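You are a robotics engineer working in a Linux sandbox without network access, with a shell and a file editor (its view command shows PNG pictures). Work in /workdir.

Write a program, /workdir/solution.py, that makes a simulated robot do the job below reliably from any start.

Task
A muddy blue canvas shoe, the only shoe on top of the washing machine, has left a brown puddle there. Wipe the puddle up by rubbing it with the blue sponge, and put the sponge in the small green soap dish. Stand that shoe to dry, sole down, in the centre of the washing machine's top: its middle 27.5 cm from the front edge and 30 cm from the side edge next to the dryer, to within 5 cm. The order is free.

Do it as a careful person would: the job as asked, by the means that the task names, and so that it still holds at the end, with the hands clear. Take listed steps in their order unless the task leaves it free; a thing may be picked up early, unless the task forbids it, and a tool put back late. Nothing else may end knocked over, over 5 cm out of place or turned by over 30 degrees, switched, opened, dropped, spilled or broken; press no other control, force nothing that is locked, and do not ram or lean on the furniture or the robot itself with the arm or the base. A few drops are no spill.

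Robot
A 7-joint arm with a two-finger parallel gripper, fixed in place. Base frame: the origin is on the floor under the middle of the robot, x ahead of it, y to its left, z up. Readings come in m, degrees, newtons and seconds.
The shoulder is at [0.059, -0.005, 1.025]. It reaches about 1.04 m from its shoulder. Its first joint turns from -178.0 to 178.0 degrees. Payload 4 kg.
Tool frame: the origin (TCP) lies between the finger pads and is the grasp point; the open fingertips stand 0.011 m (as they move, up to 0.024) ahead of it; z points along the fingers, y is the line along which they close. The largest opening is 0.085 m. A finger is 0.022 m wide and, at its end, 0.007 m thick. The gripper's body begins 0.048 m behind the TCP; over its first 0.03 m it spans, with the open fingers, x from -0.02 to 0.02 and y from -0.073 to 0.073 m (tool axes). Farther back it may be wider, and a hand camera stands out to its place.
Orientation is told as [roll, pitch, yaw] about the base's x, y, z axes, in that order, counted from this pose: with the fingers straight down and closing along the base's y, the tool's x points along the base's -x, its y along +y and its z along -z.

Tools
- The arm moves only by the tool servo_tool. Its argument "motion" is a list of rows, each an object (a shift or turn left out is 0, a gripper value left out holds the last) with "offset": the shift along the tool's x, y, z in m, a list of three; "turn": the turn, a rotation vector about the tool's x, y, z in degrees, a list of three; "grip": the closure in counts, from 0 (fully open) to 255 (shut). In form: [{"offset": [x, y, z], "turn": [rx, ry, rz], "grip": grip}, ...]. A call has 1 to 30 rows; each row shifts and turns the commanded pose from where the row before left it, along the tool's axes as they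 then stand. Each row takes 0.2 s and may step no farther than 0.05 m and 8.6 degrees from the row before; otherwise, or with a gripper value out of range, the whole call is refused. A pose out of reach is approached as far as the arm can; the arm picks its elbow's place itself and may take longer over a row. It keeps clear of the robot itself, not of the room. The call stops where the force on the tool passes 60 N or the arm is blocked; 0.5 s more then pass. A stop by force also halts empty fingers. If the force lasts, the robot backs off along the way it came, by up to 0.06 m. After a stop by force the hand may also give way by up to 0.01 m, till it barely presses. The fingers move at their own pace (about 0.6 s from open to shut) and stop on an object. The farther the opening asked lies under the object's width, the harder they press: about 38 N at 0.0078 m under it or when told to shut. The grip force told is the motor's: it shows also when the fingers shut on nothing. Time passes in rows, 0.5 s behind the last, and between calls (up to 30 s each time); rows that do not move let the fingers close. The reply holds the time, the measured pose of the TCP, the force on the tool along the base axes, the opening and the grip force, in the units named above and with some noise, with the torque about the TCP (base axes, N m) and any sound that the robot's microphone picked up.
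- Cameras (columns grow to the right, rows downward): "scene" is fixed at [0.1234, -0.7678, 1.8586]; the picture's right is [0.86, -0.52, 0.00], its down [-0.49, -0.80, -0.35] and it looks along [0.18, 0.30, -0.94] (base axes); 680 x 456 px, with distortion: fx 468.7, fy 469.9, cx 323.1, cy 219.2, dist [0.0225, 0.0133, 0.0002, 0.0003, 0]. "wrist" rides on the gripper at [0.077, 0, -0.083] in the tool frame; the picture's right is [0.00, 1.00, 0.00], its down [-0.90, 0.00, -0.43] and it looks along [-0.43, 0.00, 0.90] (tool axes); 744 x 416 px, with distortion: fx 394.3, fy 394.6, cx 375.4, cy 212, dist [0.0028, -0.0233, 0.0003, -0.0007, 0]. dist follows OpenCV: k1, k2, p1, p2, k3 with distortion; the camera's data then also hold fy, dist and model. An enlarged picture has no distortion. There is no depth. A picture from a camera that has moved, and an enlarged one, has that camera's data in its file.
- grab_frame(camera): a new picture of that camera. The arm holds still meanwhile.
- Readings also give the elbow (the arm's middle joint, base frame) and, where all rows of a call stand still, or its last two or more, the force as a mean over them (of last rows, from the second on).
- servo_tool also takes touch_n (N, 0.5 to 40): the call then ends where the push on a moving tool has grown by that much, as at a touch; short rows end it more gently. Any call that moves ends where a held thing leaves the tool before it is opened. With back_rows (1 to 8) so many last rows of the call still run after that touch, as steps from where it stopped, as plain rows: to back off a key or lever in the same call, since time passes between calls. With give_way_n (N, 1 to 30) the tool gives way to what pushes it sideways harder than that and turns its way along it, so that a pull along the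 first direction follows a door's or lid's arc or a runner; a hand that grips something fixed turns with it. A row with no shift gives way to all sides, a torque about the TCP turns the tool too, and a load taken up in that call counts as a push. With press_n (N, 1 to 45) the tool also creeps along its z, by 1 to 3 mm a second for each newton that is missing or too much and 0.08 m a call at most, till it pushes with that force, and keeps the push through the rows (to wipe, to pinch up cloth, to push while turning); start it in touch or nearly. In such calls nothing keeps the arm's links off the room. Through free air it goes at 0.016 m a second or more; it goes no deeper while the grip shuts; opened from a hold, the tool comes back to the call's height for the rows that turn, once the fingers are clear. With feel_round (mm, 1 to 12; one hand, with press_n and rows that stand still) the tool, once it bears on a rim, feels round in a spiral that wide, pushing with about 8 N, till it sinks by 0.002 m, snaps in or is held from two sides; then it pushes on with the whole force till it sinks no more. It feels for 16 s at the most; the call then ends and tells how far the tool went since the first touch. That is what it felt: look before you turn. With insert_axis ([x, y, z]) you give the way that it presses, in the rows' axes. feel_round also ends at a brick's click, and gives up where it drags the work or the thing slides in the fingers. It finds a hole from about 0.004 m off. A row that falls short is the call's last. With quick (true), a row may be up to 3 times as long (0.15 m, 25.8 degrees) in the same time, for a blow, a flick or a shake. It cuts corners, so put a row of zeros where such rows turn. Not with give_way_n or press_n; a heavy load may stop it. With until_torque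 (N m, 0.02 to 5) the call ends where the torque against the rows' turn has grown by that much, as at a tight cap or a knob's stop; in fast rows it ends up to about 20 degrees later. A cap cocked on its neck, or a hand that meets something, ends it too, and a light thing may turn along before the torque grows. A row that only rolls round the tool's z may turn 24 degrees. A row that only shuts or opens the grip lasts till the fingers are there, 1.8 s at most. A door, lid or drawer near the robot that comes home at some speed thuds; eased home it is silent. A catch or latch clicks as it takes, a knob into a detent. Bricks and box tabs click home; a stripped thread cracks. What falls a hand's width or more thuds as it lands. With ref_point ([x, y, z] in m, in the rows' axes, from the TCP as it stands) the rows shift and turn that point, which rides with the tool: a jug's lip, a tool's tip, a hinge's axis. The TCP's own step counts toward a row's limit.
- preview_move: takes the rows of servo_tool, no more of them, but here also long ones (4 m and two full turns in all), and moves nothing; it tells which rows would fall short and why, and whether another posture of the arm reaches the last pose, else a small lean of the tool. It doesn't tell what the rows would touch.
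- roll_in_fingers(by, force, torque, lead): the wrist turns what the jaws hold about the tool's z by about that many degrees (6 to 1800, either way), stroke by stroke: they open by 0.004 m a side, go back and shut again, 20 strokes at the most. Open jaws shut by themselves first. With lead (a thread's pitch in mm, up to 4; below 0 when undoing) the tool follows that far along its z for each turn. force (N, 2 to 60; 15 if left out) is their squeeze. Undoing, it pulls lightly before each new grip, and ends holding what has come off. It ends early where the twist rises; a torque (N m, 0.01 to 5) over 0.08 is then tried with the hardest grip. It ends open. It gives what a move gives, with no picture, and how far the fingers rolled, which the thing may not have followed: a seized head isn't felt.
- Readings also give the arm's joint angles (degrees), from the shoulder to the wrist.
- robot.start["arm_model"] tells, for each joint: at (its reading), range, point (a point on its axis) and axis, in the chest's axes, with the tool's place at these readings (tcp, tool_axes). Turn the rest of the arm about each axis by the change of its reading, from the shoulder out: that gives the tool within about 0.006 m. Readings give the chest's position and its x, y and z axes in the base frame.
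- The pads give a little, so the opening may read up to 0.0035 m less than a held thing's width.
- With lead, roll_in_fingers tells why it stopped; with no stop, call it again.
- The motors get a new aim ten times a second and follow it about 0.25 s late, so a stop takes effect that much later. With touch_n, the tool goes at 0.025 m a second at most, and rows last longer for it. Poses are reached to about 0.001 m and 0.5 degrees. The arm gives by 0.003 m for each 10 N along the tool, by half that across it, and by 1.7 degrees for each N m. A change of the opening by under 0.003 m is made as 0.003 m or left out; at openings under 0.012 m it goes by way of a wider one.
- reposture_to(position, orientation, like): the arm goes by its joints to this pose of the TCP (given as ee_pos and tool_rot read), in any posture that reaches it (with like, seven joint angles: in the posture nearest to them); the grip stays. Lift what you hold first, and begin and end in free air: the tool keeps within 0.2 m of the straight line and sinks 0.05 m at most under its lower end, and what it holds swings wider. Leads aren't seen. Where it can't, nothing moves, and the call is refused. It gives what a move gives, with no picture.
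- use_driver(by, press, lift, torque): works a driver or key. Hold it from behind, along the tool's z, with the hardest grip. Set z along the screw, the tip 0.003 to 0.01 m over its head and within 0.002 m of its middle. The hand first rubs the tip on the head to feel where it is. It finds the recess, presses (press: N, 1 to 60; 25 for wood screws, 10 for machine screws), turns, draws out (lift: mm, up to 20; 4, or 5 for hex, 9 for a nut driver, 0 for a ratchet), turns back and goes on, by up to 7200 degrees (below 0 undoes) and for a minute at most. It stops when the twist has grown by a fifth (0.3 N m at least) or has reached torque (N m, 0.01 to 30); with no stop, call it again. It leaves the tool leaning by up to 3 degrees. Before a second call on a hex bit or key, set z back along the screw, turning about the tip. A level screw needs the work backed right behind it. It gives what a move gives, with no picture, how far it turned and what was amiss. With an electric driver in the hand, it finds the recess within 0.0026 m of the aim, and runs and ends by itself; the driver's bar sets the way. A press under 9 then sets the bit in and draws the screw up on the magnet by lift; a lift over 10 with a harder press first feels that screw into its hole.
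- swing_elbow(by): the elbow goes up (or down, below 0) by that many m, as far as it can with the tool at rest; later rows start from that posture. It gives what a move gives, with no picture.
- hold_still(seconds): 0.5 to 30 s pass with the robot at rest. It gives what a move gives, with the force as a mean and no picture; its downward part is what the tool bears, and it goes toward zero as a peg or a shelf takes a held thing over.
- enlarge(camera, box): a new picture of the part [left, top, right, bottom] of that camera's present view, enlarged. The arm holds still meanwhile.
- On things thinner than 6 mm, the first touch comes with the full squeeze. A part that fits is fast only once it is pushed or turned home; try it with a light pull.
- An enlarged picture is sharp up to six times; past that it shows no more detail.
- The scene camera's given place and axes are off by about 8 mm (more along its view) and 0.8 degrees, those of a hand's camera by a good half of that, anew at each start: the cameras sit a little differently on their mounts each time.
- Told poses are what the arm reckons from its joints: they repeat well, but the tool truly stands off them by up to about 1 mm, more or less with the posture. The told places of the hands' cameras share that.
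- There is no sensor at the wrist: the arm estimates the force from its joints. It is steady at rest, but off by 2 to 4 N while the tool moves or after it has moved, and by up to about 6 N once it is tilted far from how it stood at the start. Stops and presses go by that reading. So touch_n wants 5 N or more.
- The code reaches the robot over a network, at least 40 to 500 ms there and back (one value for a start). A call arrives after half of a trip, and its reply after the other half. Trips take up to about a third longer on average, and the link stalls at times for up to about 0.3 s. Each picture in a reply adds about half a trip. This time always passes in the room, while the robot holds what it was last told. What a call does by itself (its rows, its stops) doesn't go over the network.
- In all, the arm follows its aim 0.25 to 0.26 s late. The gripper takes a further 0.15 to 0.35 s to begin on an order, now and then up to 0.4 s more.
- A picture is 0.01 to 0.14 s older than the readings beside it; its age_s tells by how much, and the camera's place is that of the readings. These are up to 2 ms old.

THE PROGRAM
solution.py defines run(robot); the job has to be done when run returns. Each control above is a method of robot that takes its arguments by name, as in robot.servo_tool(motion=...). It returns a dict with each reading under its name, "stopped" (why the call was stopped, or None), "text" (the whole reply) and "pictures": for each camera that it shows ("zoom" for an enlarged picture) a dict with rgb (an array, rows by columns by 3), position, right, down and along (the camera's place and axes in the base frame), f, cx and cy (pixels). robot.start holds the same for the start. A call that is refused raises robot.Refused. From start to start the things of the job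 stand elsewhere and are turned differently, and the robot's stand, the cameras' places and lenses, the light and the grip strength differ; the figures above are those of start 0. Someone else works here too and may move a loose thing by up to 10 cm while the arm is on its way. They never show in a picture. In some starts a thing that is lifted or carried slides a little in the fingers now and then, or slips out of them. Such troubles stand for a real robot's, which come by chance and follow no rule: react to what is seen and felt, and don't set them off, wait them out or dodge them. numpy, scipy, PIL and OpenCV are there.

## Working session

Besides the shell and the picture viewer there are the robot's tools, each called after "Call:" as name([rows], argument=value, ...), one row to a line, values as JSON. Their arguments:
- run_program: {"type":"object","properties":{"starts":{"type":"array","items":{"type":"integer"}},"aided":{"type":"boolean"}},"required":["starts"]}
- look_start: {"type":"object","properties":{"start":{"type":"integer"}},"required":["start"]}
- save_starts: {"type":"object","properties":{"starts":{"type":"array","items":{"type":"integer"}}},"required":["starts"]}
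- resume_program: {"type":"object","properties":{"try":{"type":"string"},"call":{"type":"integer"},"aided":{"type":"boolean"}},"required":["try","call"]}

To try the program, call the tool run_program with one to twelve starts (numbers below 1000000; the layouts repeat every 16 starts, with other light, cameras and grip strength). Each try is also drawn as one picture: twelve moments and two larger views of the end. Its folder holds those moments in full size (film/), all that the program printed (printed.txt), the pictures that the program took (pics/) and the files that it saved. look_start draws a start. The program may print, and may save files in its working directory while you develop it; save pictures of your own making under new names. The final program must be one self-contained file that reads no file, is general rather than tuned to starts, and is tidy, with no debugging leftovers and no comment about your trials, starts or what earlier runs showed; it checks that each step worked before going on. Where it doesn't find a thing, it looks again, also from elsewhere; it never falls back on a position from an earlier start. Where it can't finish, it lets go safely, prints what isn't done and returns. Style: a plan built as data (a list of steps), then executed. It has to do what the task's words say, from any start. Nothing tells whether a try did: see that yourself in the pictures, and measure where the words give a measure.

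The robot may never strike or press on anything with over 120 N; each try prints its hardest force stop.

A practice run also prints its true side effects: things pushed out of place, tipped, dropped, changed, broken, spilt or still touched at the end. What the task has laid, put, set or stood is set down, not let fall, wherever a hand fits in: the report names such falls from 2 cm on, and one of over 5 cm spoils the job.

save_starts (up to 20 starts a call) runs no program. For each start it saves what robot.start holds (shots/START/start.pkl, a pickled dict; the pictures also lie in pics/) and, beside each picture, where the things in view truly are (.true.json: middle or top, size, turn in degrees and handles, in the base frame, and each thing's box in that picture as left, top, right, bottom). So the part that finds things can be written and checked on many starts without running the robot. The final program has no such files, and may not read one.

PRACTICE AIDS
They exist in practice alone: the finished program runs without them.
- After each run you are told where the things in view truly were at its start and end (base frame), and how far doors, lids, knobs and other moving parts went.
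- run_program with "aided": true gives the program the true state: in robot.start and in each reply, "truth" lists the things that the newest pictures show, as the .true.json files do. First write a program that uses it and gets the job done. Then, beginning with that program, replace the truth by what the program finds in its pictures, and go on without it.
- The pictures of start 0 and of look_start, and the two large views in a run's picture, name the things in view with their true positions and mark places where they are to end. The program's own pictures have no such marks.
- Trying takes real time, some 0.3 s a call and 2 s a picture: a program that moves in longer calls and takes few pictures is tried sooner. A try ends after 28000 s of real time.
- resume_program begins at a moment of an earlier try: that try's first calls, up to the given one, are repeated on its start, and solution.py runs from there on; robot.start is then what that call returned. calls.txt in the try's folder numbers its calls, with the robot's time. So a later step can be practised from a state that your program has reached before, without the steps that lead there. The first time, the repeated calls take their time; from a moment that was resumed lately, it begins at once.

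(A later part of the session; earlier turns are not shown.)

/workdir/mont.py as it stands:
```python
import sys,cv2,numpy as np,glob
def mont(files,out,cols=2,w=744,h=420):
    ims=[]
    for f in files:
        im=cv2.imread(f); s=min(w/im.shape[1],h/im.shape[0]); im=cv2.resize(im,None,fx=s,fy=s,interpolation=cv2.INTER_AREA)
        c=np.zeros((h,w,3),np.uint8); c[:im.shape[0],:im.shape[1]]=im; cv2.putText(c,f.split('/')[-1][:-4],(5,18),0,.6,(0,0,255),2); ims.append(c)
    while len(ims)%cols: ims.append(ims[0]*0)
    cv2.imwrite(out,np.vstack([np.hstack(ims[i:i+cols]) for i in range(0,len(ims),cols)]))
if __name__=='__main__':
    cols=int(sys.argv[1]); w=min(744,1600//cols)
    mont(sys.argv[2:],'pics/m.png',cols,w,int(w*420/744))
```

```bash
cd /workdir && cat runs/011_start0/log.txt | cut -c1-260; ls runs/011_start0 runs/011_start0/pics | head -80
```

```text
== find_washer
1   pic scene
2   move 1 0 t 1.6 [ -0.374  -0.304   0.295 -44.763  -0.1     0.1  ] F [0.1, -0.3, 0.0] w 0.0853 0.0 q [-7, 11, 28, 77, -5, 93, -145]  
3   move 16  t 5.4 [-0.187 -0.227  0.268 22.878 23.8    0.091] F [0.2, -0.1, -1.5] w 0.0853 0.1 q [-22, 13, 24, 84, 17, 75, -70]  
4   move 16  t 9.4 [ 0.    -0.149  0.241 89.814 48.    -0.201] F [1.7, 2.2, -2.9] w 0.0853 0.0 q [-99, 17, -16, 98, -46, 34, 72]  
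6   pic wrist
7   move 6  t 12.6 [ 0.    -0.2    0.25  90.064 25.     0.272] F [2.4, 0.6, -2.1] w 0.0853 0.0 q [-86, 18, -4, 80, -16, 62, 42]  
9   pic wrist
   washer [   0.3441   -0.6636 -135.7374] scene [   0.3503   -0.67   -135.2374] shift [ 0.0014 -0.0006 -0.0019]
   cpu find_washer 1.0
== find_things
10   move 1  t 14.9 [-0.001 -0.2    0.25  90.253 24.8   -0.182] F [1.2, 0.3, -2.1] w 0.0853 0.0 q [-86, 17, -4, 82, -15, 62, 42]  
11   pic scene
     look  sponge [ 0.097 -0.026 89.661] e(3,-5,-1) dish [-0.173  0.08  62.197] e(4,1,-2) shoe [  0.207  -0.108 269.795] e(2,-8,-1)
12   pic wrist
     look  sponge [ 0.095 -0.022 90.661] e(1,-1,-0) dish [-0.173  0.08  62.197] e(4,1,-2) shoe [  0.206  -0.102 269.795] e(1,-2,-1)
   cpu find_things 0.3
== take_sponge
== reach_for
13   move 9  t 18.1 [ 0.096 -0.054  0.134 90.572 20.1    0.094] F [1.2, 0.8, -2.5] w 0.0853 0.2 q [-81, 48, 0, 48, -12, 68, 38]  
14   move 1 33 t 19.3 [ 0.095 -0.054  0.134 90.572 20.1    0.094] F [1.3, 1.0, -2.5] w 0.0741 0.0 q [-81, 48, 0, 48, -12, 68, 38]  
15   pic wrist
       cmp shoe 0.91 0.51 
     look  sponge [ 0.095 -0.02  89.661] e(1,1,-1) dish [-0.173  0.08  62.197] e(4,1,-2) shoe [  0.206  -0.102 269.795] e(1,-2,-1)
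16   move 9  t 22.5 [ 0.095 -0.04   0.084 90.072 20.1    0.094] F [1.5, 1.2, -2.2] w 0.0741 0.1 q [-80, 51, 0, 50, -12, 62, 38]  
17   pic wrist
       cmp sponge 0.96 1.05 
18   move 9  t 25.6 [ 0.095 -0.025  0.033 89.572 20.     0.094] F [1.8, -0.2, -2.0] w 0.0741 0.0 q [-79, 55, 0, 51, -13, 57, 38]  
19   pic wrist
       cmp sponge 0.97 0.86 
   cpu reach_for 0.4
20   move 1 126 t 27.0 [ 0.095 -0.024  0.037 89.569 20.    -0.188] F [0.7, 1.5, 0.9] w 0.0449 6.4 q [-79, 55, 0, 51, -13, 58, 38]  
21   move 3  t 28.2 [ 0.095 -0.024  0.054 89.47  19.8   -0.188] F [1.8, 0.3, -2.7] w 0.0445 4.0 q [-79, 55, 0, 49, -12, 60, 37]  
22   pic wrist
     held True [-0.0091  0.0003  0.0464] 0.3 (array([ 0.0008,  0.003 ,  0.25  , -0.0057]), np.float64(0.9556715132478849))  e(0.5,4.1,-0) z -5.4
   cpu take_sponge 0.5
== wipe
23   move 10  t 31.2 [ 0.101 -0.16   0.06  89.539 19.8    0.282] F [1.0, 0.1, -1.7] w 0.0445 4.1 q [-89, 40, -3, 78, -15, 48, 49]  
24   pic wrist
     held True [-0.0087  0.      0.0461] 0.3 (array([0.    , 0.0003, 0.    , 0.0005]), np.float64(0.9567685368202321))  e(-0.2,3.2,-1) z -6.2
25   move 6  t 33.2 [ 0.102 -0.159  0.039 89.539 19.8    0.282] F [0.2, 1.1, -1.5] w 0.0445 5.0 q [-89, 41, -4, 80, -15, 45, 50]  
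26   move 27  t 39.3 [ 0.079 -0.159  0.039 89.536 19.8   -0.282] F [0.6, -0.8, -1.3] w 0.0445 5.4 q [-87, 39, -3, 84, -15, 42, 49]  
27   move 27  t 45.3 [ 0.055 -0.159  0.038 89.67  19.8   -0.188] F [0.4, 1.1, 0.4] w 0.0449 5.5 q [-86, 38, -4, 87, -14, 40, 46]  
28   move 27  t 51.3 [ 0.078 -0.158  0.038 89.703 19.8   -0.094] F [1.9, 1.7, -0.6] w 0.0445 5.8 q [-88, 40, -4, 84, -14, 42, 48]  
29   move 27  t 57.3 [ 0.102 -0.159  0.038 89.703 19.8   -0.094] F [0.3, 1.9, -1.2] w 0.0449 5.6 q [-90, 41, -4, 80, -14, 44, 50]  
30   move 5  t 58.9 [ 0.102 -0.16   0.068 89.703 19.9   -0.094] F [1.0, 1.2, -2.5] w 0.0445 4.5 q [-89, 39, -4, 78, -14, 48, 49]  
31   pic wrist
     held True [-0.0085  0.0004  0.0448] 0.3 (array([ 0.0003, -0.0003,  0.    ,  0.0013]), np.float64(0.9578073925069147))  e(1.0,3.2,-0) z -4.5
== inspect_puddle
32   move 11  t 62.0 [-0.055 -0.233  0.15  90.139 19.9    0.282] F [2.0, -0.2, -1.8] w 0.0445 4.3 q [-81, 16, -4, 101, -13, 47, 38]  
33   pic wrist
     look  dish [-0.173  0.08  62.197] e(4,1,-2) shoe [  0.206  -0.102 269.795] e(1,-2,-1)
   stain 0 of 1214
   cpu inspect_puddle 0.2
   cpu wipe 0.5
== stow_sponge
34   move 19  t 66.8 [-0.057  0.04   0.1   90.103 19.8   -0.094] F [0.6, 0.0, -3.2] w 0.0445 4.1 q [-65, 52, -1, 46, -6, 63, 20]  
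35   pic wrist
     held True [-0.0088 -0.0001  0.0457] 0.3 (array([-0.0005,  0.    ,  0.    , -0.001 ]), np.float64(0.9564906911502168))  e(-0.4,3.2,-1) z -5.4
36   pic wrist
     look  dish [-0.177  0.081 62.413] e(0,2,-1) shoe [  0.206  -0.102 269.795] e(1,-2,-1)
37   move 13  t 70.5 [-0.179  0.076  0.08  61.903 20.    -0.094] F [1.2, 0.9, -2.1] w 0.0445 4.3 q [-44, 55, 13, 43, -3, 64, -23]  
38   pic wrist
     held True [-0.0091 -0.0002  0.0462] -0.7 (array([-0.0003,  0.    , -1.    , -0.0005]), np.float64(0.9565770718794543))  e(0.9,2.9,88) z -5.9
39   pic wrist
     look  dish [-0.177  0.081 62.413] e(0,2,-1) shoe [  0.206  -0.102 269.795] e(1,-2,-1)
40   move 1  t 71.9 [-0.18   0.074  0.074 62.937 20.     0.   ] F [0.8, 1.1, -1.7] w 0.0445 4.4 q [-44, 55, 13, 45, -3, 62, -22]  
41   move 7  t 73.9 [-0.18   0.075  0.05  62.937 20.     0.   ] F [1.5, 0.0, -2.7] w 0.0445 3.9 q [-44, 56, 13, 47, -3, 59, -22]  
42   move 1 51 t 75.1 [-0.18   0.075  0.05  62.937 20.     0.   ] F [1.7, 0.0, -2.5] w 0.0683 0.0 q [-44, 56, 13, 47, -3, 59, -22]  
43   move 10  t 77.7 [-0.192  0.051  0.15  62.937 20.     0.   ] F [0.1, -0.2, -1.9] w 0.0683 0.1 q [-43, 49, 13, 44, -3, 70, -22]  
44   pic wrist
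     look  sponge [-0.177  0.078 62.938] e(1,0,89) dish [  -0.178    0.08  -117.521] e(-1,1,-1) shoe [  0.206  -0.102 269.795] e(1,-2,-1)
   cpu stow_sponge 0.8
== centre_shoe
== reach_for
45   move 17  t 82.2 [ 0.206 -0.13   0.167 90.037 20.     0.   ] F [1.2, -1.0, -1.2] w 0.0683 0.0 q [-93, 51, -2, 36, -13, 79, 48]  
46   move 1 0 t 83.7 [ 0.206 -0.13   0.166 90.037 19.9    0.   ] F [1.0, -0.6, -1.9] w 0.0853 0.0 q [-93, 51, -2, 36, -13, 79, 47]  
47   pic wrist
     look  sponge [-0.177  0.078 62.938] e(1,0,89) dish [  -0.178    0.08  -117.521] e(-1,1,-1) shoe [  0.206  -0.1   269.795] e(1,-0,-1)
48   move 10  t 87.1 [ 0.205 -0.108  0.11  90.037 19.9    0.   ] F [-0.7, -1.2, -2.4] w 0.0853 0.1 q [-92, 54, -2, 40, -13, 72, 48]  
49   pic wrist
       cmp shoe 0.04 1.5 OUT
50   move 5  t 88.9 [ 0.207 -0.129  0.168 89.537 19.9    0.   ] F [1.1, 0.7, -1.8] w 0.0853 0.0 q [-93, 51, -2, 36, -13, 79, 47]  
51   move 9  t 91.4 [-0.001 -0.2    0.249 90.037 25.2    0.   ] F [0.9, 0.0, -2.0] w 0.0853 0.0 q [-86, 16, -5, 83, -15, 61, 42]  
52   pic wrist
     look  sponge [-0.177  0.078 62.938] e(1,0,89) dish [  -0.178    0.08  -117.521] e(-1,1,-1) shoe [  0.139  -0.054 272.746] e(2,-2,-2)
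53   move 8  t 93.9 [ 0.141 -0.083  0.167 92.772 20.1    0.094] F [1.6, 0.4, -1.9] w 0.0853 0.1 q [-87, 49, -3, 40, -11, 76, 43]  
54   move 1 0 t 94.7 [ 0.141 -0.084  0.166 92.772 20.1    0.094] F [0.6, 1.5, -2.1] w 0.0853 0.1 q [-87, 49, -3, 40, -11, 76, 43]  
55   pic wrist
     look  sponge [-0.177  0.078 62.938] e(1,0,89) dish [  -0.178    0.08  -117.521] e(-1,1,-1) shoe [  0.138  -0.053 273.742] e(1,-1,-1)
56   move 11  t 98.2 [ 0.138 -0.061  0.111 93.706 20.     0.188] F [0.5, -0.3, -2.3] w 0.0853 0.0 q [-86, 53, -4, 42, -11, 71, 44]  
57   pic wrist
       cmp shoe 0.92 0.82 
58   move 11  t 101.6 [ 0.137 -0.04   0.054 93.769 20.    -0.188] F [1.6, -0.2, -2.5] w 0.0853 0.3 q [-84, 58, -3, 43, -11, 64, 44]  
59   pic wrist
       cmp shoe 0.89 0.58 
   cpu reach_for 0.7
60   move 1 255 t 104.0 [ 0.137 -0.04   0.059 93.827 20.202 -0.845] F [0.8, 0.5, 0.2] w 0.0388 29.7 q [-84, 57, -3, 43, -11, 64, 44] stopped in row 1: the held thing left the tool; the commanded pose is now the measured one 
61   move 6  t 105.8 [ 0.136 -0.04   0.078 93.8   20.1   -0.376] F [2.4, 0.5, -4.6] w 0.0357 31.2 q [-84, 57, -3, 40, -11, 68, 44]  
62   move 14  t 109.2 [-0.     0.012  0.074 93.8   20.1   -0.376] F [1.6, 0.1, -6.0] w 0.0357 30.5 q [-71, 52, -1, 51, -10, 60, 32]  
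63   move 7  t 111.4 [-0.001  0.012  0.061 93.772 20.     0.094] F [1.5, 0.6, -4.6] w 0.0357 30.9 q [-71, 53, -1, 52, -10, 58, 32] stopped in row 7: the force on the tool changed by as much as was asked; the commanded pose now lies on the row's line, as far al
64   move 1 0 t 112.8 [-0.001  0.012  0.061 93.837 20.     0.   ] F [1.7, 0.4, -2.1] w 0.0853 0.0 q [-71, 52, -1, 52, -10, 58, 32]  
65   move 12  t 115.8 [ 0.002 -0.029  0.174 93.808 20.001  0.47 ] F [1.2, -0.5, -2.2] w 0.0853 0.1 q [-73, 43, -1, 49, -10, 70, 32]  
66   pic wrist
       cmp dish 0.47 0.86 OUT
     look  sponge [-0.176  0.079 65.938] e(2,1,-88) dish None shoe [ -0.004  -0.    271.399] e(1,-1,-1)
   cpu centre_shoe 1.0
== review
67   move 7  t 118.1 [-0.001 -0.15   0.24  89.541 47.801 -0.269] F [0.7, 2.1, -2.1] w 0.0853 0.1 q [-103, 16, -21, 100, -44, 33, 70]  
68   pic wrist
     look  sponge [-0.18   0.082 64.668] e(-2,4,-89) dish None shoe [ -0.004   0.001 272.001] e(1,-0,-1)
69   move 6  t 120.3 [ 0.001 -0.199  0.25  90.437 25.3    0.   ] F [1.4, -0.4, -2.4] w 0.0853 0.0 q [-90, 17, -9, 82, -14, 61, 41]  
70   pic wrist
       cmp shoe 0.92 0.53 
     look  sponge [-0.18   0.082 64.668] e(-2,4,-89) dish None shoe [ -0.004   0.001 272.001] e(1,-0,-1)
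71   pic scene
     look  sponge [-0.175  0.077 66.272] e(3,-1,-88) dish None shoe [  0.001  -0.007 270.653] e(5,-8,-2)
72   move 6  t 122.9 [ 0.    -0.15   0.239 89.711 47.8    0.067] F [1.7, 1.7, -2.6] w 0.0853 0.0 q [-103, 16, -20, 100, -44, 34, 70]  
73   pic wrist
     look  sponge [-0.179  0.081 64.022] e(-1,3,-90) dish None shoe [ -0.004   0.    271.316] e(0,-0,-1)
74   pic scene
     look  sponge [-0.173  0.078 61.899] e(5,0,88) dish None shoe [  0.001  -0.006 270.823] e(5,-6,-2)
75   move 6  t 125.3 [ 0.13  -0.17   0.23  90.195 35.     0.082] F [2.1, 0.4, -2.3] w 0.0853 0.1 q [-102, 29, -10, 72, -25, 57, 58]  
76   pic wrist
       cmp sponge 0.74 0.7 
     look  sponge [-0.173  0.078 61.899] e(5,0,88) dish None shoe [ -0.      0.006 269.374] e(4,5,-3)
77   pic scene
     look  sponge [-0.173  0.078 62.149] e(5,0,88) dish None shoe [  0.003  -0.005 270.56 ] e(7,-6,-2)
78   move 10  t 128.6 [-0.13  -0.17   0.231 90.08  35.    -0.082] F [0.9, 0.5, -2.0] w 0.0853 0.1 q [-78, 8, -12, 102, -17, 38, 31]  
79   pic wrist
     look  sponge [-0.175  0.082 62.649] e(3,5,89) dish None shoe [ -0.003   0.001 270.56 ] e(2,-0,-2)
80   pic scene
     look  sponge [ -0.173   0.078 241.819] e(5,0,88) dish None shoe [  0.001  -0.006 271.147] e(6,-7,-2)
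== TROUBLE review not found: dish
   cpu review 1.5
runs/011_start0:
calls.txt
film
film.png
log.txt
mud1.png
pics
printed.txt
solution.py

runs/011_start0/pics:
000_scene.json
000_scene.png
000_wrist.json
000_wrist.png
001_scene.json
001_scene.png
008_wrist.json
008_wrist.png
011_wrist.json
011_wrist.png
013_scene.json
013_scene.png
014_wrist.json
014_wrist.png
017_wrist.json
017_wrist.png
020_wrist.json
020_wrist.png
022_wrist.json
022_wrist.png
026_wrist.json
026_wrist.png
028_wrist.json
028_wrist.png
040_wrist.json
040_wrist.png
042_wrist.json
042_wrist.png
045_wrist.json
045_wrist.png
046_wrist.json
046_wrist.png
048_wrist.json
048_wrist.png
049_wrist.json
049_wrist.png
056_wrist.json
056_wrist.png
060_wrist.json
060_wrist.png
062_wrist.json
062_wrist.png
066_wrist.json
066_wrist.png
070_wrist.json
070_wrist.png
072_wrist.json
072_wrist.png
075_wrist.json
075_wrist.png
084_wrist.json
084_wrist.png
086_wrist.json
086_wrist.png
088_wrist.json
088_wrist.png
089_scene.json
089_scene.png
091_wrist.json
091_wrist.png
092_scene.json
092_scene.png
094_wrist.json
094_wrist.png
095_scene.json
095_scene.png
097_wrist.json
097_wrist.png
098_scene.json
```

View /workdir/runs/011_start0/film.png

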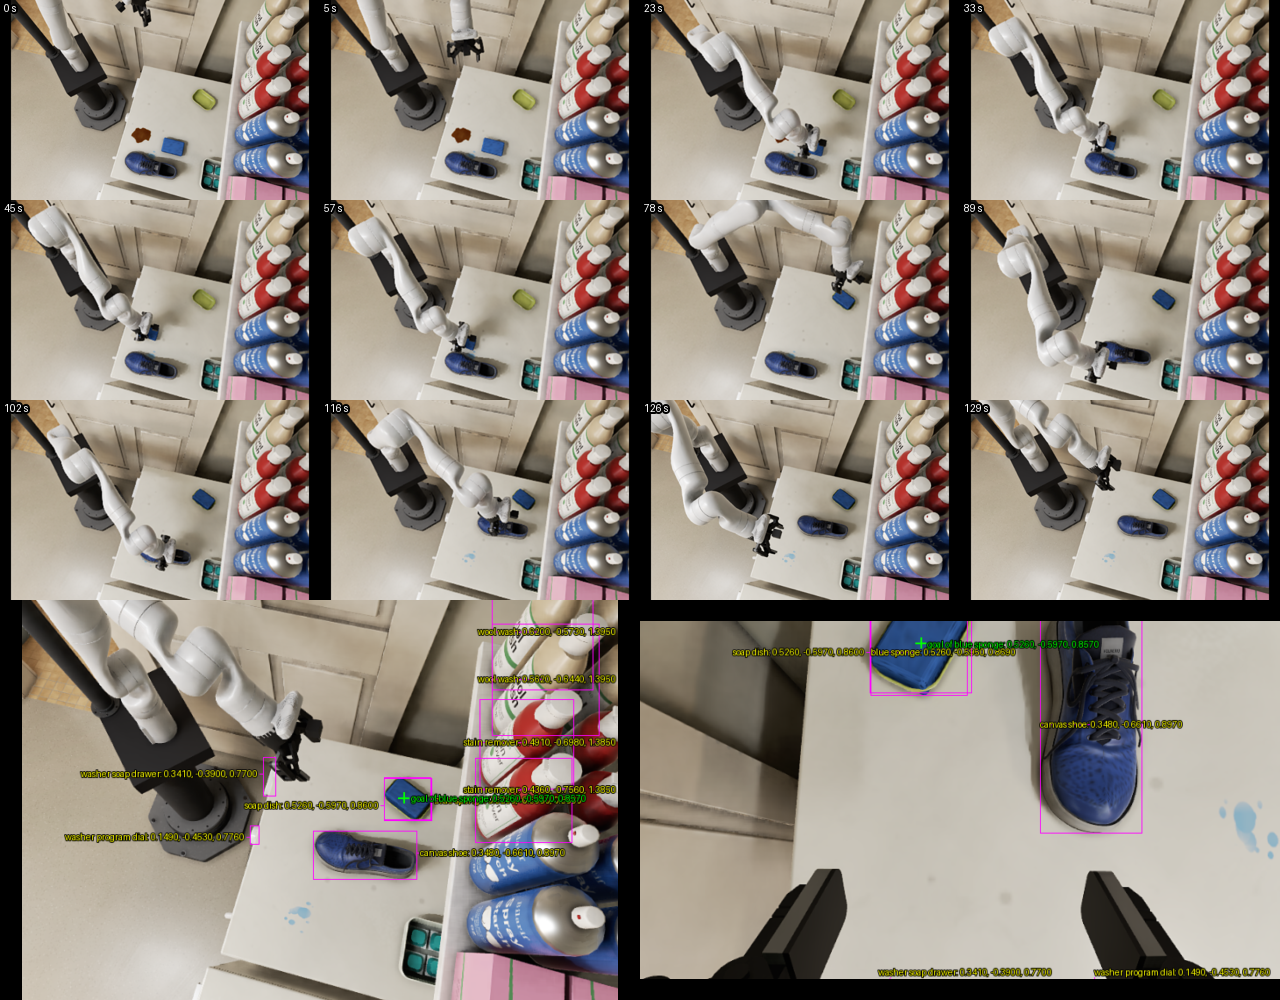

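```bash
cd /workdir && python3 mont.py 2 runs/011_start0/pics/{049,056,084,086,028,046}_wrist.png
```

```text
(no output)
```

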